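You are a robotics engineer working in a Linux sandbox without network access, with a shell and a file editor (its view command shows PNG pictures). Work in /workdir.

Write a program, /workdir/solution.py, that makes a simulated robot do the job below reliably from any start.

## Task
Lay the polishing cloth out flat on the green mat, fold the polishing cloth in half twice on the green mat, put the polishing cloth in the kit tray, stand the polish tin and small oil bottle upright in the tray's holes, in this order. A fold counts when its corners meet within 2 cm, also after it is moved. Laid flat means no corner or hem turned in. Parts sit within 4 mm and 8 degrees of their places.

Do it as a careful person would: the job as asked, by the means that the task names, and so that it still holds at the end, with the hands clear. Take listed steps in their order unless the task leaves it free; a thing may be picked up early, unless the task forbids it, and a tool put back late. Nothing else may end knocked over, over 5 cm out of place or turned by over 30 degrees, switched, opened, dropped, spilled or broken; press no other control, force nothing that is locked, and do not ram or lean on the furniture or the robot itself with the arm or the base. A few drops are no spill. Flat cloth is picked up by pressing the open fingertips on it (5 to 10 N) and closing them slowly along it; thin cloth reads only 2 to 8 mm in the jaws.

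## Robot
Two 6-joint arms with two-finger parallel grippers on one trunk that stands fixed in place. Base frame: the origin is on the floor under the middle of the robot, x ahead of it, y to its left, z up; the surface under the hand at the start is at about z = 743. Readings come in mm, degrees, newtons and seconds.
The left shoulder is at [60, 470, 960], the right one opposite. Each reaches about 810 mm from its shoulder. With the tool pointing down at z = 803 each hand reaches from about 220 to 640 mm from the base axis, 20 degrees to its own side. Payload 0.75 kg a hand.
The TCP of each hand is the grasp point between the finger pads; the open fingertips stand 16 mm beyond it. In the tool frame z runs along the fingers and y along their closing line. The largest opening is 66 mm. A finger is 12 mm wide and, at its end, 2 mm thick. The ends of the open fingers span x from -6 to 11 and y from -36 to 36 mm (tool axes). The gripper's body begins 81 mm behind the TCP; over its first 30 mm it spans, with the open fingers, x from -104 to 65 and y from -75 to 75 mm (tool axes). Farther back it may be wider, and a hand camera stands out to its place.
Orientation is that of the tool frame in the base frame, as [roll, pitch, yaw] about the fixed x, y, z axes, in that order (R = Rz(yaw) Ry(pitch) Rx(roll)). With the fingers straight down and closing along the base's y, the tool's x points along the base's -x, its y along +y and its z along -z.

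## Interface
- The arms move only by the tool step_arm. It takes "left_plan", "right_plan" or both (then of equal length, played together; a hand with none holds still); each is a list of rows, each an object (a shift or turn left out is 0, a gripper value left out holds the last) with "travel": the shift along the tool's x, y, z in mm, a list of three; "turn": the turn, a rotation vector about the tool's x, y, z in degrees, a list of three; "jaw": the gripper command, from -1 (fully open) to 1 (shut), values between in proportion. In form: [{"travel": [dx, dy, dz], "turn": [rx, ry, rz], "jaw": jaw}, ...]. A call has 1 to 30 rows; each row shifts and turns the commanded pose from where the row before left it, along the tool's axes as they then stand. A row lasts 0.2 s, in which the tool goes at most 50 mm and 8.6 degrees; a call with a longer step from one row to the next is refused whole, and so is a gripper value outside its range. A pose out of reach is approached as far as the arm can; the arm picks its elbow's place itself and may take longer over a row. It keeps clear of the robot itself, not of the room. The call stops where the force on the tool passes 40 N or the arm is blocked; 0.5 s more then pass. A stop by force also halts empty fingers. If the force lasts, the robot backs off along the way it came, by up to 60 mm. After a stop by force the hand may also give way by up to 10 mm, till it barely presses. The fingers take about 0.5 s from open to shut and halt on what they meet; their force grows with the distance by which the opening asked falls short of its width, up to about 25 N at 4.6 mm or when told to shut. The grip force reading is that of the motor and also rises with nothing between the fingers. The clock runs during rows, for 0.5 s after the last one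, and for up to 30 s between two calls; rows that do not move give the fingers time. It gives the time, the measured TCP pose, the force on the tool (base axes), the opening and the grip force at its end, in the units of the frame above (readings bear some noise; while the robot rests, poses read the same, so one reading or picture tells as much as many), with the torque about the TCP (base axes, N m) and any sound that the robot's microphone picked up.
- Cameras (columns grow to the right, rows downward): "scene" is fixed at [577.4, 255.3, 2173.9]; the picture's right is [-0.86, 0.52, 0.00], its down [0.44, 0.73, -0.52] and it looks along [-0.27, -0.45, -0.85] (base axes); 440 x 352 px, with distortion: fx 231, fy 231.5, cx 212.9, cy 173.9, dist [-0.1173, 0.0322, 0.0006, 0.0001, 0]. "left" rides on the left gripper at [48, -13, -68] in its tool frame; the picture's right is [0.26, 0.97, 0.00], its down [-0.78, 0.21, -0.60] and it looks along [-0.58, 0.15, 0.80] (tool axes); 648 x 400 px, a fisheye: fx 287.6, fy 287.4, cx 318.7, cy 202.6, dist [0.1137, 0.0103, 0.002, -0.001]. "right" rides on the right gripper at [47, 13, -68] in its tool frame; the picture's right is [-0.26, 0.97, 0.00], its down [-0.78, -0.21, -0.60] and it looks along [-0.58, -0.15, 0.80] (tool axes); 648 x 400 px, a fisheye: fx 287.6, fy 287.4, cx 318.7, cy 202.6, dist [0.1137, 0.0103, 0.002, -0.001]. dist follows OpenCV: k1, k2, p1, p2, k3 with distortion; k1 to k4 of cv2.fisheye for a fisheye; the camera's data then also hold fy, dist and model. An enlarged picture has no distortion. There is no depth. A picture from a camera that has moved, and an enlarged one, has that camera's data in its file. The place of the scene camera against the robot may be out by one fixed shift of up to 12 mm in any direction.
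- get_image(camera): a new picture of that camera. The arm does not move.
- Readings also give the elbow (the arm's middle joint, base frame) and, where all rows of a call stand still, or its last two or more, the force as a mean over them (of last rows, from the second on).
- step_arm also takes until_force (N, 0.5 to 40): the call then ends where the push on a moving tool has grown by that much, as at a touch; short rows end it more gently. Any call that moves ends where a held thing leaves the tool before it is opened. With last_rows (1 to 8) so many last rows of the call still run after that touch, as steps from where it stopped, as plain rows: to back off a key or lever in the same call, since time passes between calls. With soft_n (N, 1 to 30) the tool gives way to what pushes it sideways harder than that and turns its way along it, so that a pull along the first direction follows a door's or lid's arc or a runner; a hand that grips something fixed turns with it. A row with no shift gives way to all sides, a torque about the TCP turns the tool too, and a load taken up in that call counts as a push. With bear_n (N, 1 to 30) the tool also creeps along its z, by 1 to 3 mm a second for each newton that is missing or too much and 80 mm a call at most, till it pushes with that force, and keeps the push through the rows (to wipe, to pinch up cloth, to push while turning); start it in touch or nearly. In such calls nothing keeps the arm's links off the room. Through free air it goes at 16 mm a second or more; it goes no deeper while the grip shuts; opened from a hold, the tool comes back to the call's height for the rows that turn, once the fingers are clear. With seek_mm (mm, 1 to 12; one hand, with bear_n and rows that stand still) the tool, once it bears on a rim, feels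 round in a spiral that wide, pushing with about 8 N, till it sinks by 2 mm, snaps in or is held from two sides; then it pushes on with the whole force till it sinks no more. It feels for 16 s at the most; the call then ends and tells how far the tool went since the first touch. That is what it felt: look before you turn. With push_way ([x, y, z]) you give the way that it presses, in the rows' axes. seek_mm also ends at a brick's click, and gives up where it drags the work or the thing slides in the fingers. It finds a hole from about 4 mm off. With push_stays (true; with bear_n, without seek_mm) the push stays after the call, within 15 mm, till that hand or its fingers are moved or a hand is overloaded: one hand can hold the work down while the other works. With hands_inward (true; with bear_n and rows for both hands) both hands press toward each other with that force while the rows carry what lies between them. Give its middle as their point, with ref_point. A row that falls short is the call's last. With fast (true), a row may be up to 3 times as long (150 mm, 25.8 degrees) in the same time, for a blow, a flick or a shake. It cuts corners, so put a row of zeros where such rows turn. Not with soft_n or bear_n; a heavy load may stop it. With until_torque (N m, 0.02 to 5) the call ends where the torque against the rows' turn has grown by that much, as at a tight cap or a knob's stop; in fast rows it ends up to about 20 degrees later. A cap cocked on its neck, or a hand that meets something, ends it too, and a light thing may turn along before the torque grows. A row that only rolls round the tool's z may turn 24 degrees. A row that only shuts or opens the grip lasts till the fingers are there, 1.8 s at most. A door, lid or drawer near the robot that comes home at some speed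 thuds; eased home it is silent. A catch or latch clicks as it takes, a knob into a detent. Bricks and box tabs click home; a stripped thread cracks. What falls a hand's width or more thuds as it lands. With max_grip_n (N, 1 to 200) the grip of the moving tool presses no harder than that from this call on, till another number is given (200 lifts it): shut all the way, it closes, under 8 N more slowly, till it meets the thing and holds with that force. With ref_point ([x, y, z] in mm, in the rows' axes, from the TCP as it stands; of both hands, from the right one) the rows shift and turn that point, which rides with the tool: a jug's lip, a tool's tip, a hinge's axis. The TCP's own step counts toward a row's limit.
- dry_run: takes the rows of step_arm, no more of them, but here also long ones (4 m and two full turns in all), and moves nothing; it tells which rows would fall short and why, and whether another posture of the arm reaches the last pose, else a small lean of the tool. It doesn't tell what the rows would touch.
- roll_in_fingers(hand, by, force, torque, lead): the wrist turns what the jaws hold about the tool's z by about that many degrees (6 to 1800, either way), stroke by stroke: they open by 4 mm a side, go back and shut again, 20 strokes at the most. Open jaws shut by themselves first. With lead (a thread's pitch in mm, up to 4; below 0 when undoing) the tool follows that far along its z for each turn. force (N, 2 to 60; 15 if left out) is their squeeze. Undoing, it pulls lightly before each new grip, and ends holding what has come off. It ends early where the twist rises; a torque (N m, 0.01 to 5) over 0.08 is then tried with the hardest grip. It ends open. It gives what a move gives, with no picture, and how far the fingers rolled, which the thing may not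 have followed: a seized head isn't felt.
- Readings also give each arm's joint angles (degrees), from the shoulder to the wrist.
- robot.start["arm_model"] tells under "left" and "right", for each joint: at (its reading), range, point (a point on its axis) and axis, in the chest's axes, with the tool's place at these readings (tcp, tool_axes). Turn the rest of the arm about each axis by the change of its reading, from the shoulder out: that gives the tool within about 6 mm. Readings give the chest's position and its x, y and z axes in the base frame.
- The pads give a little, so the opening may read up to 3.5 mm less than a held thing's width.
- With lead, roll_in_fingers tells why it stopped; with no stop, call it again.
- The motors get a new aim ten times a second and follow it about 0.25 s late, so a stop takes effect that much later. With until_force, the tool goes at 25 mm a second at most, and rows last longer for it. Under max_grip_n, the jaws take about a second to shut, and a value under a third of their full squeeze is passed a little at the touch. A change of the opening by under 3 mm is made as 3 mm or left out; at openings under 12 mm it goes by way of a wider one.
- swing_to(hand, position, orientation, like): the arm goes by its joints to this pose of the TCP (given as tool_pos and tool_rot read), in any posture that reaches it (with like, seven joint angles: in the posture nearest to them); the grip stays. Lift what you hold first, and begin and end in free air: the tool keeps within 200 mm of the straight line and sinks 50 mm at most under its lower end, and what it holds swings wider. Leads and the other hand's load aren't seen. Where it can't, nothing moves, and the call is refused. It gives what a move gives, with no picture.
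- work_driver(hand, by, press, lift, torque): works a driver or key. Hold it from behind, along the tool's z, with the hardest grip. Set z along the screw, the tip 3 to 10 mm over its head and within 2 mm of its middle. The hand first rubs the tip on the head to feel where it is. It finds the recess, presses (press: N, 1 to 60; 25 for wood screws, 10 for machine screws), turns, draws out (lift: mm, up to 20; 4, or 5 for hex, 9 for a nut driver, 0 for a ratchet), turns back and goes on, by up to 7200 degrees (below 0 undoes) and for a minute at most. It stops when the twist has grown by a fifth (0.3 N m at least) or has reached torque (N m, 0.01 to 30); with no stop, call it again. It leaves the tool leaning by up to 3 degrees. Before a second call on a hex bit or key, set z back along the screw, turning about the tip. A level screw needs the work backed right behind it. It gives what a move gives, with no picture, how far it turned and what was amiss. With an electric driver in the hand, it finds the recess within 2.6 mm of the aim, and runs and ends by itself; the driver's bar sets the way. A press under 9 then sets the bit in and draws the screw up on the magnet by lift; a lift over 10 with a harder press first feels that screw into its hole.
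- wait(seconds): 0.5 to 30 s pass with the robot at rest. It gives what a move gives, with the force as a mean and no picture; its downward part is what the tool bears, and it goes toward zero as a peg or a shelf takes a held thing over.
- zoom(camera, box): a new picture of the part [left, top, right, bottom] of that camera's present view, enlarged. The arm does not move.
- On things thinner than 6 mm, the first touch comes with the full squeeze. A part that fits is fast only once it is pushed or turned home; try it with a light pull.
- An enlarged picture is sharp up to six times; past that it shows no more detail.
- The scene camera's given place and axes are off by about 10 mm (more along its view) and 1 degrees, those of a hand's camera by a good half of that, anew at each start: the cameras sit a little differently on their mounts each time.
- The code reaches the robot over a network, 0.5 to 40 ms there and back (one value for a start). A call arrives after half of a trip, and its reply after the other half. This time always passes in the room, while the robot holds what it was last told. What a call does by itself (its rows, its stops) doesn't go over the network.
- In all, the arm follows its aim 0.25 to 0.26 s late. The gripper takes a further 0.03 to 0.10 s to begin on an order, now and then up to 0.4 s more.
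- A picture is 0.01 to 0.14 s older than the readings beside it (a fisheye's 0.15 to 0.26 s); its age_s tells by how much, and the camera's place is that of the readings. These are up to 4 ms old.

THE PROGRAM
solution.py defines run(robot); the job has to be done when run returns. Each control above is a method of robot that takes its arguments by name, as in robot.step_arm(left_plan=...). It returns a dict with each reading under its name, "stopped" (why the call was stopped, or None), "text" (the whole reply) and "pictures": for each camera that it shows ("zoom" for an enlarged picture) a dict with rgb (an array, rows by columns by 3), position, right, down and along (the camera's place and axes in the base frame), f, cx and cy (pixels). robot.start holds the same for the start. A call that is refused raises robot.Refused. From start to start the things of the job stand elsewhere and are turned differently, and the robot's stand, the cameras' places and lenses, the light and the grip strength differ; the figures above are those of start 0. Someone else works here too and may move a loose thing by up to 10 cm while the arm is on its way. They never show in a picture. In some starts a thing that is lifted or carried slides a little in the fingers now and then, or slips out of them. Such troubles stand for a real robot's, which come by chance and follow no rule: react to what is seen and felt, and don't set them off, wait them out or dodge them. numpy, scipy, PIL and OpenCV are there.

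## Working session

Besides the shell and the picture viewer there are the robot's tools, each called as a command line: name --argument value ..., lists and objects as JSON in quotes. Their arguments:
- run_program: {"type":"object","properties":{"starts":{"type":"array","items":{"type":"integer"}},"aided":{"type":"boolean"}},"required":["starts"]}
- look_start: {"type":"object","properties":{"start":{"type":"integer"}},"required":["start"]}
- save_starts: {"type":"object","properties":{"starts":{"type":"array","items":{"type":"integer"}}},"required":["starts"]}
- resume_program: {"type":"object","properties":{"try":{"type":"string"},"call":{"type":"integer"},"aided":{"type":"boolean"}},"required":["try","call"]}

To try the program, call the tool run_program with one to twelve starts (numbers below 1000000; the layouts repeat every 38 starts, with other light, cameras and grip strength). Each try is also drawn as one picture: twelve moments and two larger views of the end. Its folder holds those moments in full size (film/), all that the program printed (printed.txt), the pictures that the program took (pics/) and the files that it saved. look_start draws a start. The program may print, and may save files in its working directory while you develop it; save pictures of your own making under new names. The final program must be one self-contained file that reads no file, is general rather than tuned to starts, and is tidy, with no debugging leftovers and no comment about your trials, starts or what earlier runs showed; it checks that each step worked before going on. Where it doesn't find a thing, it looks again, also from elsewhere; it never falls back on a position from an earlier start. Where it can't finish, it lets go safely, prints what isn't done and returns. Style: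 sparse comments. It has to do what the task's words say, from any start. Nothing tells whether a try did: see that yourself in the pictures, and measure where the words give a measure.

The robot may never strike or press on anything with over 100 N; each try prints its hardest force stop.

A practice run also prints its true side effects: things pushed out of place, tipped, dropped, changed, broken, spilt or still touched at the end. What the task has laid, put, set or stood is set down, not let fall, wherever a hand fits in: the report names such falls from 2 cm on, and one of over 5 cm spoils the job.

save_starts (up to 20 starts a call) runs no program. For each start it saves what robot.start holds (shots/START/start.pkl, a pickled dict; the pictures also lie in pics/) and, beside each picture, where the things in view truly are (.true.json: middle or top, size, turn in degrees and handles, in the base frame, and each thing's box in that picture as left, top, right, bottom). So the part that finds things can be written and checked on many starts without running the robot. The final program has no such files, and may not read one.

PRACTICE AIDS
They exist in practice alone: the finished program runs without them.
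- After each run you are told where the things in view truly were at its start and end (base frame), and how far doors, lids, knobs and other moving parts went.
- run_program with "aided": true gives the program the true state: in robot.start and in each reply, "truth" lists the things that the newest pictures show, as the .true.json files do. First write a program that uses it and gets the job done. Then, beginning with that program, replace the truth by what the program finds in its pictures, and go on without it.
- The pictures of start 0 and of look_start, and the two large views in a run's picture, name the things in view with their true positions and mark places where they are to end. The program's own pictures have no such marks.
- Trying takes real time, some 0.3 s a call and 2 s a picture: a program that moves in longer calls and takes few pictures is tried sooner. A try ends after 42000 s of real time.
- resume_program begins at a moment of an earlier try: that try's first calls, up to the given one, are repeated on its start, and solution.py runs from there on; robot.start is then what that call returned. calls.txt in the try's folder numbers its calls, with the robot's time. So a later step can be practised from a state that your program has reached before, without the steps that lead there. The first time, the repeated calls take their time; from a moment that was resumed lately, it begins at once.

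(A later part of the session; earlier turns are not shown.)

```bash
cd /workdir && wc -l src/* && cat src/f_cloth.py
```

```text
   152 src/a_geometry.py
   187 src/b_arm.py
   172 src/c_view.py
   355 src/d_rig.py
   228 src/e_clothsight.py
   510 src/f_cloth.py
   113 src/g_kitsight.py
   178 src/h_kit.py
    38 src/i_job.py
  1933 total
# ---------------------------------------------------------------- handling the cloth

# a pinch: how far its middle lies inside the edge, the jaws' gap, and the force on the mat
Bite = collections.namedtuple("Bite", "depth gap press")
HEM = Bite(2.5, 20.0, 7.0)
TOP_LAYER = Bite(20.0, 30.0, 4.0)
FIRST_CREASE = Bite(13.0, 30.0, 3.5)
SECOND_CREASE = Bite(16.0, 30.0, 14.0)
ALL_LAYERS = Bite(9.0, 46.0, 10.0)
# a fold: the bearing from the lower half to the upper, the hands' tilts and pinch, how far the cloth hangs below
# them, the place and bearing with which it ends, the sides where corners meet, and the length that its bend takes up
Fold = collections.namedtuple("Fold", "lengthwise tilts bite hang centre turn sides bend")


def bar_poses(rows, grips):
    """Poses of hands that hold the ends of a line; rows: x, y, z, bearing, length, pitch."""
    rows = np.reshape(rows, (-1, 6))
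    turns = rot_z(rows[:, 3]) @ turn_about(0, rows[:, 5])
    return {hand: frame(rows[:, :3] + SIDE[hand] * rows[:, 4:5] / 2 * turns[:, :, 0], turns @ grips[hand])
            for hand in HANDS}


class ClothWork:
    """Looks at the cloth, spreads it, folds it and packs it."""

    TRIES = 16
    # how far the hands lean when they draw the cloth along, with the fingertips leading
    PITCH = -35
    # how far from a corner its hem is pinched
    EAR = 28.0
    # the skew left in the open cloth, since the bottom layer falls back a little in the second fold
    BIAS = 4.0
    # the way of a crease that is laid down with all layers trailing taut: distance to go and height, in hangs
    DESCENT = [(1.57, 1.22), (1.55, 1.02), (1.15, 0.89), (0.87, 0.79), (0.48, 0.55), (0.23, 0.34), (0.07, 0.14), (0, 0)]

    def __init__(self, rig):
        self.rig = rig
        self.arms = rig.arms
        self.extent = box_of((0, 0), MAT_HALF - 40)
        self.side = 1 if rig.front[1] > 0 else -1
        self.place = self.best_place()
        strip = np.clip(rig.front + [-5, -42 * self.side], [100, 175] - MAT_HALF, MAT_HALF - [100, 175])
        self.folds = (Fold(0, (6, -6), FIRST_CREASE, 150, strip, 0, (1, -1), 4),
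                      Fold(90 * self.side, 27 * self.side + np.array([15, -15]), SECOND_CREASE, 135,
                           rig.front + [10, -35 * self.side], 20 * self.side, (self.side,), 14))
        self.bite = HEM

    def survey(self):
        """The cloth as both hands see it."""
        rig = self.rig
        for spare in (2, 1, 0):
            poses = {hand: arm.home for hand, arm in self.arms.items()}
            for hand in ("right", "left", "right"):
                pose = rig.lookout(hand, self.extent, partner=poses[OTHER[hand]])
                poses[hand] = poses[hand] if pose is None else pose
            rig.swing(poses, dict.fromkeys(HANDS, FULL_GAP))
            views = {hand: rig.look(hand) for hand in HANDS}
            centre = self.extent.mean(0)
            sheets = {hand: ClothMap(view, centre) for hand, view in views.items()}
            if min(sheet.area for sheet in sheets.values()) < 3000:
                self.extent = box_of(centre / 2, MAT_HALF + 60)
                continue
            aimed, self.extent = self.extent, hull_of(Patch(list(sheets.values())).ring, 15)
            missed = max(rig.hidden(hand, poses[hand][None], self.extent, self.arms[OTHER[hand]].goal) for hand in HANDS)
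            if missed == 0 or norm(hull_of(aimed, 0) - self.extent).mean() < 25 or not spare:
                return Patch([ClothMap(rig.zoom(hand, views[hand], hull_of(sheet.points(), 25)), centre)
                              for hand, sheet in sheets.items()])
        raise Failure("the polishing cloth was not found")

    def pinch_options(self, hand, point, inward, turn=0.0, tilt=None):
        """The poses for a pinch at a point with the jaws closing along inward, and their costs.

        The wrist is to have room for a turn afterwards. With a tilt asked for, the jaws keep square and level."""
        arm, yaw = self.arms[hand], bearing(inward) - 90
        skew, roll, leeway = (30, 1.5, 45) if tilt is None else (0, 0, 15)
        flips, skews, tilts = (a.ravel() for a in np.meshgrid([1, -1], np.arange(-skew, skew + 1, 10), np.arange(-42, 43, 6)))
        yaws = yaw + 90 * (1 - flips) + skews
        points = point + 4 * np.sign(tilts)[:, None] * heading(yaws)
        poses = frame(np.c_[points, 1 + 6 * np.abs(np.sin(np.radians(tilts)))],
                      rot_vec(at(roll * heading(yaw), 0)) @ rot_z(yaws) @ rot_y(180 - tilts))
        twists = wrap(yaws - arm.outward(point)) + np.c_[[0, turn + arm.outward(point) + SIDE[hand] * 55]]
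        spare = arm.high[1] - arm.solve(poses)[:, 1]
        costs = ((flips * tilts - (tilt or 0)) / leeway) ** 2 + (skews / 35) ** 2 + ((twists / 160) ** 8).sum(0)
        costs += (np.maximum(12 - spare, 0) / 16) ** 2
        ok = self.rig.clear_above(hand, poses) & (spare > 1.5)
        return poses[ok], costs[ok]

    def best_option(self, aims):
        """The cost and the poses of the best pinch by one hand or both; no poses if there is none."""
        poses, costs = zip(*(self.pinch_options(hand, *aim) for hand, aim in aims.items()))
        total = sum(np.ix_(*costs))
        picks = np.unravel_index(np.argsort(total, None)[:3000], total.shape)
        ok = np.ones(len(picks[0]), bool)
        if len(aims) == 2:
            ok = self.rig.apart({hand: self.arms[hand].solve(T)[i] for hand, T, i in zip(aims, poses, picks)}) > 10
        if not ok.any():
            return np.inf, None
        best = tuple(i[np.argmax(ok)] for i in picks)
        return total[best], {hand: T[i] for hand, T, i in zip(aims, poses, best)}

    def pinch(self, poses, edges, ways, bite):
        """Presses the open fingertips on hems and closes them, so that each hand holds some cloth.

        Each hand has a point of its edge and the way inward, or a corner and also the way along the hem.
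        A hand that fails tries again with a deeper bite."""
        rig, empty, gap = self.rig, dict(poses), bite.gap

        def above(height):
            return {hand: shifted(T, height * UP) for hand, T in empty.items()}

        rig.withdraw([hand for hand in HANDS if hand not in poses])
        rig.swing(above(65), dict.fromkeys(poses, gap))
        for deeper, roll in ((0, 0), (1, 3), (3, -3), (5, 1)):
            gap += deeper
            for hand, pose in empty.items():
                edge, inward = self.find_edge(hand, edges[hand], ways[hand]), ways[hand][0]
                options = frame(pose[:3, 3] + at(edge - edges[hand] + deeper / 2 * inward, 0),
                                rot_vec(at(-roll * perp(inward), 0)) @ pose[:3, :3] @ rot_y([0, 4, -4, 8, -8]))
                margins = self.arms[hand].margin(shifted(options, at(4 * inward, 0)))
                if margins.max() < -1:
                    raise Failure("a hem was out of reach")
                empty[hand], edges[hand] = options[np.argmax(np.minimum(margins, 2))], edge
            rig.move(above(16), 70, dict.fromkeys(empty, gap), rest=1, close=True)
            rig.trim(empty)
            rig.move(above(0), 30, close=True)
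            self.scoop(empty, ways, gap, bite.press)
            empty = {hand: T for hand, T in empty.items() if self.arms[hand].gap < 0.9}
            if not empty:
                break
            rig.move({hand: shifted(self.arms[hand].target, -12 * UP) for hand in empty}, 50, close=True)
            rig.jaws(empty, [14, gap])
            rig.move({hand: [above(12)[hand], above(55)[hand]] for hand in empty}, 80, close=True)
        if empty or not self.holding(poses):
            raise Failure("the fingers did not take the cloth")

    def scoop(self, poses, ways, gap, press):
        """Closes the jaws on the mat and lifts the hands a little; across an edge the inner finger all but stands still."""
        rig, share = self.rig, np.arange(1, 13) / 12
        strides = {hand: at(0.4 * gap * T[:2, 1] * np.round(T[:2, 1] @ ways[hand][0]), 0) for hand, T in poses.items()}
        rig.jaws(poses, [gap] * 2, [press / 2, press])
        if np.any(list(strides.values())):
            rig.follow({hand: self.arms[hand].solve(np.array([shifted(T, k * strides[hand]) for k in share]))
                        for hand, T in poses.items()}, dict.fromkeys(poses, gap * (1 - share[1::2].repeat(2))), press)
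        rig.jaws(poses, [0] * 4, [press, press, press, 0])
        rig.move({hand: shifted(T, strides[hand] + 20 * UP) for hand, T in poses.items()}, 60, close=True)

    def rub(self, ways, gaps):
        """Presses the fingertips on the cloth and takes them through these poses and gaps."""
        rig = self.rig

        def above(height, row=0):
            return {hand: shifted(way[row], height * UP) for hand, way in ways.items()}

        rig.swing(above(50), dict.fromkeys(ways, gaps[0]))
        rig.move(above(16), 70, rest=1, close=True)
        rig.trim(ways)
        rig.move(above(0), 30, close=True)
        rig.jaws(ways, [gaps[0]] * 2, [2.5, 5])
        rig.follow({hand: self.arms[hand].solve(way) for hand, way in ways.items()}, dict.fromkeys(ways, gaps), 5)
        rig.move(above(50, -1), 70, close=True)

    def stroke(self, poses, ends, inwards):
        """Pins the cloth with the inner fingertips, smooths it out with the outer ones, and presses these on the ends."""
        ways, gaps, rolls = {}, np.r_[10:65:6, 64, 64, 64, 64], np.r_[8:3.2:10j, 3.2, 0.5, 0.5, 0.5]
        for hand, T in poses.items():
            sense = np.sign(T[:2, 1] @ inwards[hand])
            turns = rot_vec(np.outer(sense * rolls, at(perp(T[:2, 1]), 0))) @ T[:3, :3]
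            pin = at(ends[hand] + sense * (gaps[-1] + 7) * T[:2, 1], T[2, 3])
            ways[hand] = frame(pin - sense * 0.55 * gaps[:, None] * turns[:, :, 1], turns)
        self.rub(ways, gaps)

    def stretch(self, patch):
        """Draws the ends of the open cloth's shorter diagonal apart, and toward their places on the mat."""
        skew = patch.skew + self.BIAS * self.side
        corners = dict(zip(HANDS, sorted(patch.corners[int(skew > 0)::2], key=lambda corner: -corner[1])))
        gain, aims, slides = abs(skew) / 2 + 4.3, {}, {}
        limit = 30 * (self.misfits(patch)[1] > 0.7)
        for hand, corner in corners.items():
            half = (corner - corners[OTHER[hand]]) / 2
            slides[hand] = np.clip(self.place + norm(half) * unit(np.sign(half)) - corner, -limit, limit) + gain * unit(half)
            aims[hand] = corner - 45 * unit(half) + slides[hand] / 2, perp(unit(half))
        _, poses = self.best_option(aims)
        if poses:
            self.rub({hand: np.array([shifted(T, at(share * slides[hand], 0)) for share in np.r_[-0.5:0.5:7j, 0.5]])
                      for hand, T in poses.items()}, np.full(8, 20))

    def smooth(self, corners, ways):
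        """Strokes out the kinks that pinches leave beside corners."""
        for ear, slant in ((self.EAR, 0), (7, 0.6)):
            ends = {hand: corners[hand] + ear * ways[hand][1] for hand in corners}
            inwards = {hand: unit([1, slant] @ ways[hand]) for hand in corners}
            _, poses = self.best_option({hand: (ends[hand] + 36 * inwards[hand], inwards[hand]) for hand in corners})
            if poses:
                self.stroke(poses, ends, inwards)

    def find_edge(self, hand, guess, ways):
        """The hem or corner below a hand, where its own camera shows it; else the guess."""
        sheet = ClothMap(self.rig.look(hand), guess)
        corner = sheet.corner(guess, ways, 20) if len(ways) == 2 else None
        guess = guess if corner is None else corner
        return guess + (sheet.border(guess + 24 * sum(ways[1:]), ways[0], 20) or 0) * ways[0]

    def holding(self, hands=HANDS):
        return all(0.3 < self.arms[hand].gap < 15 for hand in hands)

    def carry(self, ways, speed, ease=True):
        """Takes the hands, with the cloth in them, along their ideal ways."""
        poses = self.rig.steer(ways)
        for _ in range(5):
            stop = self.rig.move(poses, speed, ease=ease)
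            # the robot also reports a loss where cloth merely settles in the jaws
            if "left the tool" not in stop or not self.holding(ways):
                break
            done = np.argmin(sum(norm((T - self.arms[hand].pose)[:, :3, 3]) for hand, T in poses.items()))
            poses = {hand: T[done:] for hand, T in poses.items()}
        if stop or not self.holding(ways):
            raise Failure("the cloth slipped, or an arm was stopped")

    def attempt(self, step, *arguments):
        """Runs a step and leaves the hands free, whatever comes of it; tells whether it worked."""
        try:
            step(*arguments)
            return True
        except Failure as failure:
            print("Trying again:", failure)
            return False
        finally:
            self.let_down()

    def let_down(self):
        """Draws what the hands still hold out on the mat, and frees them."""
        holders = [hand for hand in HANDS if self.holding([hand])]
        shut = [hand for hand in HANDS if hand not in holders and self.arms[hand].gap < 15]
        if shut:
            self.rig.jaws(shut, [HEM.gap])
        if holders:
            self.rig.withdraw([hand for hand in HANDS if hand not in holders])
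            points = np.array([self.arms[hand].target[:3, 3] for hand in holders])
            middle = points.mean(0)
            end = self.place + [np.ptp(points[:, 0]) / 2 - 90, 170 * np.mean([SIDE[hand] for hand in holders])]
            shift = at((end - middle[:2]) * min(middle[2] / 250, 1), 15 - middle[2])
            with contextlib.suppress(Failure):
                self.carry({hand: shifted(self.arms[hand].target, shift) for hand in holders}, 120)
            self.release(holders, -np.eye(2)[0] * (middle[2] > 50))
        if holders or shut:
            self.extent = box_of((0, 0), MAT_HALF - 40)

    def release(self, hands, onward):
        """Opens the jaws, keeping the lower fingertip at its height, and draws them off the cloth."""
        rig = self.rig
        poses = {hand: self.arms[hand].target for hand in hands}
        gaps = np.array([14, 20, 26, 26, 26])
        rig.follow({hand: self.arms[hand].solve(np.array([shifted(T, at(onward * gap / 5, 1 + gap / 2 * abs(T[2, 1]))) for gap in gaps]))
                    for hand, T in poses.items()}, dict.fromkeys(hands, gaps))
        rig.move(rig.steer({hand: [shifted(self.arms[hand].target, at(26 * onward, z)) for z in (3, 60)] for hand in hands}), 70, close=True)

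    def best_place(self):
        """The place on the mat for the open cloth's middle from which the hands best take its far corners."""
        free, wanted = MAT_HALF - CLOTH / 2 - [20, 16], self.rig.front - [15, 22 * self.side]

        def cost(place):
            options = [self.pinch_options(hand, place + [CLOTH / 2 + slack, SIDE[hand] * (CLOTH / 2 - self.EAR)], heading(180))
                       for hand in HANDS for slack in (-4, 8)]
            return norm(place - wanted) / 100 + min(sum(costs.min(initial=5) for _, costs in options), 9)

        return min(np.clip(wanted, -free, free) + np.outer(np.arange(0, 90, 15), [0, -self.side]), key=cost)

    @property
    def bar(self):
        """The line between the hands, as a row for bar_poses."""
        left, right = (self.arms[hand].target[:3, 3] for hand in HANDS)
        return np.r_[(left + right) / 2, 90 + wrap(bearing(left - right) - 90), norm(left - right), 0]

    def hem_pinch(self, views, shunned, bite, flip):
        """The pinch of the best stretch of hem at both ends, how the hands sit on it, and its length.

        With flip, the cloth is to come down on its other face."""
        choices = []
        for spots in views:
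            first, last, length, worth = spots.runs()
            fresh = np.prod([1 - 0.6 * (norm(spots.points - p) < 15) for p in [(1e3, 1e3), *shunned]], 0)
            ease = {hand: fresh * np.interp(norm(spots.points - arm.root), [590, 660, 715], [1, 0.85, 0])
                    for hand, arm in self.arms.items()}
            for sense, ends in ((1, (first, last)), (-1, (last, first)))[int(flip):]:
                turns = wrap(90 - bearing(spots.points[ends[0]] - spots.points[ends[1]]))
                score = worth * ease["left"][ends[0]] * ease["right"][ends[1]] * np.interp(np.abs(turns), [0, 95, 120], [1, 0.85, 0])
                for _ in range(5):
                    k = np.argmax(score)
                    holds = {hand: spots.hold(i[k], sense * SIDE[hand]) for hand, i in zip(HANDS, ends)}
                    choices.append((score[k], sense, holds, length[k]))
                    score = score * (np.abs(first - first[k]) + np.abs(last - last[k]) > 8)
        for score, sense, holds, length in sorted(choices, key=lambda choice: -choice[0]):
            edges, ways = ({hand: hold[k] for hand, hold in holds.items()} for k in (0, 1))
            yaws = {hand: bearing(sense * perp(ways[hand][0])) for hand in HANDS}
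            cost, poses = self.best_option({
                hand: (edges[hand] + [bite.depth, self.EAR][:len(ways[hand])] @ ways[hand], ways[hand][0], wrap(90 - yaw))
                for hand, yaw in yaws.items()})
            if cost < 2.5 and score > 0.02:
                return (poses, edges, ways, bite), {hand: rot_z(-yaws[hand]) @ T[:3, :3] for hand, T in poses.items()}, length
        return None

    def lay_out(self, pinch, grips, length):
        """Hangs the cloth by a hem, draws that taut, and lays the cloth down toward the robot."""
        self.pinch(*pinch)
        end = self.place - [CLOTH / 2 - 16, 0]
        first, span = self.bar, max(min(length, 270) - 20, self.bar[4] - 10)
        aside = max(abs(end[1] - arm.root[1]) for arm in self.arms.values()) - span / 2
        reach = np.sqrt(np.interp(span, [120, 250], [720, 755]) ** 2 - aside ** 2)
        start = np.array([min(end[0] + 410, self.arms["left"].root[0] + reach), end[1]])
        top = np.r_[start, CLOTH + 35, 90, span, 0]
        share = np.linspace(0, 1, 9)[1:, None] ** [1.8, 1, 0.7, 1, 1, 1]
        self.carry(bar_poses(first + share * (top - first), grips), 150)
        taut = span
        while span < taut + 10 and span < 400:
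            span += 22
            self.carry(bar_poses([*top[:4], span, 0], grips), 60, False)
            taut = norm((self.arms["left"].pose - self.arms["right"].pose)[:3, 3])
        hang = np.hypot(CLOTH, CLOTH - min(taut + 20, CLOTH)) + max(taut - CLOTH, 0) / 2
        way = [(start[0] - 5, min(hang + 5, top[2]), 0), (start[0] - 100, hang - 45, 0), (end[0] + 55, 32, -35), (end[0], 11, -35)]
        self.carry(bar_poses([(x, end[1], z, 90, taut + 2, pitch) for x, z, pitch in way], grips), 110)
        self.release(HANDS, np.array([-1.0, 0.0]))
        self.extent = box_of(self.place, [CLOTH / 2 + 15] * 2)

    def corner_pinch(self, views, shunned):
        """The best pinch by one hand, at a corner if there is one."""
        choices = []
        for spots, (hand, arm) in itertools.product(views, self.arms.items()):
            score = (0.02 + spots.grade) * (0.3 + ndimage.maximum_filter1d(spots.corner, 11, mode="wrap"))
            score *= np.prod([1 - 0.6 * (norm(spots.points - p) < 15) for p in [(1e3, 1e3), *shunned]], 0)
            score *= np.interp(norm(spots.points - arm.root), [400, 590, 700], [1, 0.9, 0])
            for i in np.argsort(-score)[:12:4]:
                _, poses = self.best_option({hand: (spots.points[i] + HEM.depth * spots.inward[i], spots.inward[i])})
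                if poses:
                    choices.append((score[i], hand, poses[hand], spots.points[i], spots.inward[[i]]))
        if not choices:
            raise Failure("the polishing cloth is out of reach")
        return max(choices, key=lambda choice: choice[0])[1:]

    def trail(self, hand, pose, edge, ways, bite):
        """Hangs the cloth from one hand and draws it out along the mat, to bring other hems to light."""
        arm = self.arms[hand]
        self.pinch({hand: pose}, {hand: edge}, {hand: ways}, bite)
        points = [at(edge, 250), at(arm.root + 700 * unit(self.place + [40, 0] - arm.root), 440),
                  at(self.place + [-90, SIDE[hand] * 150], 75)]
        self.carry({hand: [hand_pose(p, arm.outward(p)) for p in points]}, 150)

    def turn_out(self, patch):
        """Pushes up a corner that lies turned in."""
        k = np.argmax(patch.blunt)
        inward = unit(patch.centre - patch.corners[k])
        end = patch.corners[k] + (1.4 * patch.stray - 33) * inward
        hand = HANDS[int(inward[1] > 0)]
        _, poses = self.best_option({hand: (end + 36 * inward, inward)})
        if poses:
            self.rig.withdraw([OTHER[hand]])
            self.stroke(poses, {hand: end}, {hand: inward})

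    def neaten(self, patch):
        """Smooths the corners of the open cloth and pulls it square; returns it as it then lies."""
        if patch.stray > 22:
            self.attempt(self.turn_out, patch)
        for way in (heading(0), heading(180)):
            self.attempt(self.smooth, *patch.hem_ends(way))
        for _ in range(5):
            if max(self.misfits(patch)) > 1:
                self.attempt(self.stretch, patch)
            patch = self.survey()
            if max(self.misfits(patch)) < 1 or patch.unevenness > 1.5:
                break
        return patch

    def misfits(self, patch):
        """Two numbers that are below 1 if the open cloth lies square, and in its place."""
        return abs(patch.skew + self.BIAS * self.side) / 4.5, (np.abs(patch.corners - self.place).max() - CLOTH / 2) / 24

    def spread(self):
        """Works the cloth till it lies flat on the mat."""
        shunned, areas = [], []
        for attempt in range(self.TRIES):
            patch = self.survey()
            is_open = patch.area > 0.93 * CLOTH ** 2 and patch.unevenness < 4.5
            if is_open and patch.blunt.max() < max(patch.stray, 12):
                patch = self.neaten(patch)
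            flat = patch.unevenness < 1 + 0.03 * attempt
            if flat and (np.abs(patch.ring) < MAT_HALF + 3).all():
                return patch
            views = [Spots(*patch.sheets), Spots(*patch.sheets[::-1])]
            areas.append(patch.area / CLOTH ** 2)
            stuck = len(areas) > 2 and max(areas[-2:]) < min(areas[-3] + 0.04, 0.75)
            plan = None if stuck else self.hem_pinch(views, shunned, self.bite, is_open and not flat)
            if plan is None:
                plan = self.corner_pinch(views, shunned)
                self.attempt(self.trail, *plan, HEM)
                areas, shunned = [], [*shunned, plan[2]]
            elif self.attempt(self.lay_out, *plan):
                shunned = []
            else:
                areas, shunned = [], [*shunned, *plan[0][1].values()]
            self.bite = HEM
        raise Failure("the polishing cloth could not be laid flat")

    def take_crease(self, patch, fold):
        """Pinches the cloth at both ends of the crease to be; returns how the hands sit on it."""
        side = np.argmax(patch.inward @ heading(fold.lengthwise))
        lengthwise = perp(unit(patch.inward[side - 1] - patch.inward[side - 3]))
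        edges, ways = ({hand: values[side - 2 + SIDE[hand]] for hand in HANDS}
                       for values in (patch.middles, patch.inward[:, None]))
        _, poses = self.best_option({hand: (edges[hand] + fold.bite.depth * ways[hand][0], lengthwise, fold.turn - fold.lengthwise, tilt)
                                     for hand, tilt in zip(HANDS, fold.tilts)})
        if not poses:
            raise Failure("the middle of the cloth is out of reach")
        self.pinch(poses, edges, ways, fold.bite)
        if fold.bite is SECOND_CREASE:
            self.deepen()
        return {hand: rot_z(-self.bar[3]) @ T[:3, :3] for hand, T in poses.items()}

    def deepen(self):
        """Draws the pinched crease up into a fin and takes that lower down, lightly, so that it keeps its inner layer."""
        poses = {hand: arm.target for hand, arm in self.arms.items()}
        for rise, gaps in ((6, [14, 24, 24]), (-15, [4.5] * 3)):
            self.rig.move({hand: shifted(T, rise * UP) for hand, T in poses.items()}, 55, close=True)
            self.rig.jaws(HANDS, gaps)
        self.rig.move(poses, 60, close=True)

    def lay_fold(self, grips, fold):
        """Lifts the crease till the halves hang side by side, and lays them down; returns the cloth as it then lies."""
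        first = self.bar
        rows = [(*fold.centre + (CLOTH / 4 + 3 + (short - 1) * fold.hang) * heading(fold.turn), 11 + rise * (fold.hang - 11),
                 90 + fold.turn, first[4] + 1, self.PITCH) for short, rise in self.DESCENT]
        for row in ((*first[:2], fold.hang + 35, *first[3:]), rows[0]):
            self.carry(bar_poses(row, grips), 90)
            self.rig.pause(1.0)
        self.carry(bar_poses(rows[1:], grips), 60)
        self.release(HANDS, -1.5 * heading(fold.turn))
        self.extent = box_of(fold.centre, np.abs(rot_z(fold.turn)[:2, :2]) @ [CLOTH / 4, first[4] / 2] + 30)
        self.bite = TOP_LAYER
        return self.survey()

    def fold_twice(self, patch, leeway):
        """Folds the open cloth in half twice; returns it as it then lies."""
        for fold in self.folds:
            patch = self.lay_fold(self.take_crease(patch, fold), fold)
            if patch.disorder(heading(fold.turn), fold.sides, fold.bend) > leeway:
                raise Failure("the corners of a fold did not meet")
        return patch

    def pack(self, patch, tray):
        """Draws the folded cloth by the middle of its last fold over the tray's rim into the well."""
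        rig, well = self.rig, apply(tray, WELL)[:2]
        hand = rig.nearer(well)
        side = np.argmax(patch.inward[:, 0])
        edge, inward = patch.middles[side], patch.inward[side]
        _, poses = self.best_option({hand: (edge + ALL_LAYERS.depth * inward, inward, 90, 0)})
        if not poses:
            raise Failure("the folded cloth is out of reach")
        self.pinch(poses, {hand: edge}, {hand: inward[None]}, ALL_LAYERS)
        grip = rot_z(-bearing(-inward)) @ self.arms[hand].target[:3, :3]
        across = tray[:2, 1] * np.sign(tray[:2, 1] @ (well - patch.centre))
        bends = np.array([patch.centre, patch.centre - 70 * inward, well - 0.85 * norm(well - patch.centre) * across, well - 120 * across, well])
        track = BPoly(bends[:, None], [0, 1])
        share = np.linspace(0, 1, 12)[1:]
        ahead = unit(track(share, 1))
        points = track(share) + (norm(edge - patch.centre) - 24) * ahead
        runs, marks = (points - points[-1]) @ across, [-450, -255, -175, -60, 0]
        heights = np.interp(runs, marks, [30, 57, 105, 100, TRAY_FLOOR + 16])
        # with the fingertips leading, the layers stay equally taut
        pitches = np.interp(runs, marks, [-15, *[self.PITCH] * 3, -15])
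        with rig.touching("tray"):
            try:
                self.carry({hand: frame(np.c_[points, heights], rot_z(bearing(ahead)) @ rot_y(pitches) @ grip)}, 120)
            finally:
                self.release([hand], 0.4 * across)

    def in_tray(self, tray):
        """The cloth as it lies in the tray, or None."""
        well = apply(tray, WELL)
        hand = self.rig.nearer(well)
        self.rig.withdraw([OTHER[hand]])
        view = self.rig.inspect(hand, box_of(well, WELL_HALF))
        if view is None:
            raise Failure("the tray could not be looked into")
        sheet = ClothMap(view, well)
        return Patch([sheet]) if (outside_well(tray, sheet.points()) < 0).sum() > 3000 else None

    def check_packed(self, tray, leeway):
        """Makes sure that the cloth lies within the well and that its corners still meet."""
        patch, well, fold = self.in_tray(tray), apply(tray, WELL), self.folds[-1]
        if patch is None or outside_well(tray, patch.ring).max() > 5:
            raise Failure("the cloth did not come to lie in the tray")
        way = unit(fold.centre - well[:2])
        box = box_of(patch.open_corner(way, self.side)[0], [30, 30])
        views = [self.rig.inspect(self.rig.nearer(well), box, 28, turn) for turn in (-45, 45)]
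        if None in views or Patch([*patch.sheets, *(ClothMap(view, well) for view in views)]).disorder(way, fold.sides, fold.bend) > leeway:
            raise Failure("the folds came apart on the way into the tray")

    def unpack(self, tray):
        """If the cloth lies in the tray, takes it out again by its top layer."""
        for share in (0.55, 0.3, 0.0, 0.7):
            patch = self.in_tray(tray)
            if patch is None:
                return
            corner = np.argmax(patch.hemmed + np.roll(patch.hemmed, 1))
            point = patch.centre + share * (patch.corners[corner] - patch.centre)
            inside = np.clip((apply(np.linalg.inv(tray), at(point, 0)) - WELL)[:2], 50 - WELL_HALF, WELL_HALF - 50)
            point = apply(tray, WELL + at(inside, TRAY_FLOOR + 5))
            hand = self.rig.nearer(point)
            yaw = self.arms[hand].outward(point)
            with self.rig.touching("tray"):
                self.attempt(self.trail, hand, hand_pose(point, yaw), point[:2], heading([yaw + 90]), TOP_LAYER)
            self.bite = HEM
```

```bash
cd /workdir && cat src/i_job.py && cat dev/e54.py && cat dev/x53.py && cat build.sh exp.sh
```

```text
# ---------------------------------------------------------------- the job

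ROUNDS = 8


def stow_cloth(cloth, kit):
    """Spreads, folds and packs the cloth, and begins anew whenever a check fails."""

    def fold_and_pack(patch, leeway):
        patch = cloth.fold_twice(patch, leeway)
        kit.locate_tray()
        cloth.pack(patch, kit.tray)
        cloth.check_packed(kit.tray, leeway)

    for leeway in np.linspace(1, 1.2, ROUNDS):
        cloth.unpack(kit.tray)
        if cloth.attempt(fold_and_pack, cloth.spread(), leeway):
            return
    raise Failure("the polishing cloth would not stay neatly folded")


def run(robot):
    rig = Rig(robot)
    open_steps = ["fold the polishing cloth and put it in the tray", *(f"stand the {part.name} in its hole" for part in PARTS)]
    try:
        rig.calibrate()
        kit = KitWork(rig)
        kit.locate(*PARTS)
        kit.locate_tray()
        stow_cloth(ClothWork(rig), kit)
        open_steps.pop(0)
        for part in PARTS:
            kit.stow(part)
            open_steps.pop(0)
    except (Failure, robot.Refused) as failure:
        print(f"Stopped: {failure}. Not done: {'; '.join(open_steps)}.")
    with contextlib.suppress(Failure, robot.Refused):
        rig.withdraw()
LOUD=False; ST={}
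_run=run; _ri=Rig.__init__; _sp,_lf,_cp,_pk,_di,_lt=ClothWork.spread,ClothWork.lay_fold,ClothWork.check_packed,ClothWork.pack,Patch.disorder,KitWork.locate_tray
def ri(s,r): _ri(s,r); SPY.rig=s
def aided(): return 'truth' in SPY.start
def sp(s):
    log('SPREAD'); P=_sp(s)
    if aided(): s.L=flat_layers(s,SPY.truth())
    checkpoint(s.rig,'flat',P=P,**ST); return P
def lf(s,g,f):
    P=_lf(s,g,f); tag='packet' if f.turn else 'strip'
    if aided(): rec(s,s.L,tag,f.turn)
    checkpoint(s.rig,tag,P=P,L=getattr(s,'L',None),**ST); return P
def pk(s,*a):
    global ALL_LAYERS
    if BITES: ALL_LAYERS=BITES[RNG.integers(len(BITES))]; log('variant',ALL_LAYERS.gap)
    return _pk(s,*a)
def cp(s,*a):
    if aided(): rec(s,s.L,'tray',90)
    try: _cp(s,*a)
    finally: checkpoint(s.rig,'packed',P=LASTP[0],**ST)
LASTP=[None]
def di(s,way,sides,bend):
    LASTP[0]=s; r=_di(s,way,sides,bend); log('disorder','%.2f V%.0f'%(r,max(s.mismatch(way,k,bend) for k in sides)),s.sides.round(),s.blunt.round()); return r
def lt(s): _lt(s); ST['tray']=s.tray
Rig.__init__=ri; ClothWork.spread,ClothWork.lay_fold,ClothWork.check_packed,ClothWork.pack,Patch.disorder,KitWork.locate_tray=sp,lf,cp,pk,di,lt
_print=print
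def print(*a,**k):
    if k: return _print(*a,**k)
    log('PRINT',*a); str(a[0]).startswith('Trying') or _print(*a)
_sv=ClothWork.survey
def sv(s):
    if SPY.n>LIMIT and traceback.extract_stack()[-2].name=='spread': raise Failure('enough')
    return _sv(s)
ClothWork.survey=sv
LIMIT=520; BITES=[Bite(9.,46.,10.),Bite(6.,36.,10.)]
@guarded
def run(robot):
    global SNAP,SPY,RNG
    SNAP=False; SPY=Spy(robot); RNG=np.random.default_rng(int(robot.start['left_tool_pos'][0]*10)); _run(SPY); log('END')
def profile(W,P,tag=''):
    rig=W.rig; far=HANDS[int(W.side>0)]; rig.withdraw([OTHER[far]])
    c,ways=P.open_corner(heading(0),W.side); e=c-75*ways[0]
    for slant in (72,66,60):
        v=peek(rig,far,e,bearing(-ways[1]),slant,170,90)
        if v:
            u=v.project(np.array([at(c+25*ways[0],0),at(c-175*ways[0],0),at(e,45),at(e+15*ways[1],0)])); a=np.maximum(u.min(0),0).astype(int); b=u.max(0).astype(int)
            cv2.imwrite('peek%s.png'%tag,v.rgb[a[1]:b[1],a[0]:b[0],::-1]); return
def fm(v): return ' '.join('%3d'%round(x) for x in v)
def flat_layers(W,F):
    far=np.argsort(F[:,0])[2:]; near=np.argsort(F[:,0])[:2]; A,B=far[np.argsort(-F[far,1])],near[np.argsort(-F[near,1])]; i=int(W.side>0); return [A[i],B[i],B[1-i],A[1-i]]
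def rec(W,L,tag,turn):
    rig=W.rig; SPY.get_image(camera='scene'); D=SPY.truth()[L]; M=norm(D[:,None]-D).max(); z=D[:,2].copy(); D=D-rig.arms[HANDS[int(W.side>0)]].pose[:3,3]; a=D[:,:2]@heading(turn); b=-W.side*(D[:,:2]@heading(turn+90))
    if tag!='hang': a-=a.mean(); b-=b.mean()
    else: z=-D[:,2]
    s='%-5s %s | %s | %s M%.0f %s'%(tag,fm(a),fm(b),fm(z),M,gaps_() if tag=='hang' else ''); LOUD and print(s); log("REC",s)
LOUD=True
#!/bin/bash
# joins the parts into dev/full.py
cd /workdir
python3 - <<'P'
import glob
open('dev/full.py','w').write('\n\n'.join(open(f).read() for f in sorted(glob.glob('src/*.py'))))
P
python3 -m py_compile dev/full.py
#!/bin/bash
# exp.sh file: solution.py = parts + hooks + experiment
cd /workdir; ./build.sh && cat dev/full.py dev/hook.py $1 > solution.py && python3 -m py_compile solution.py
```

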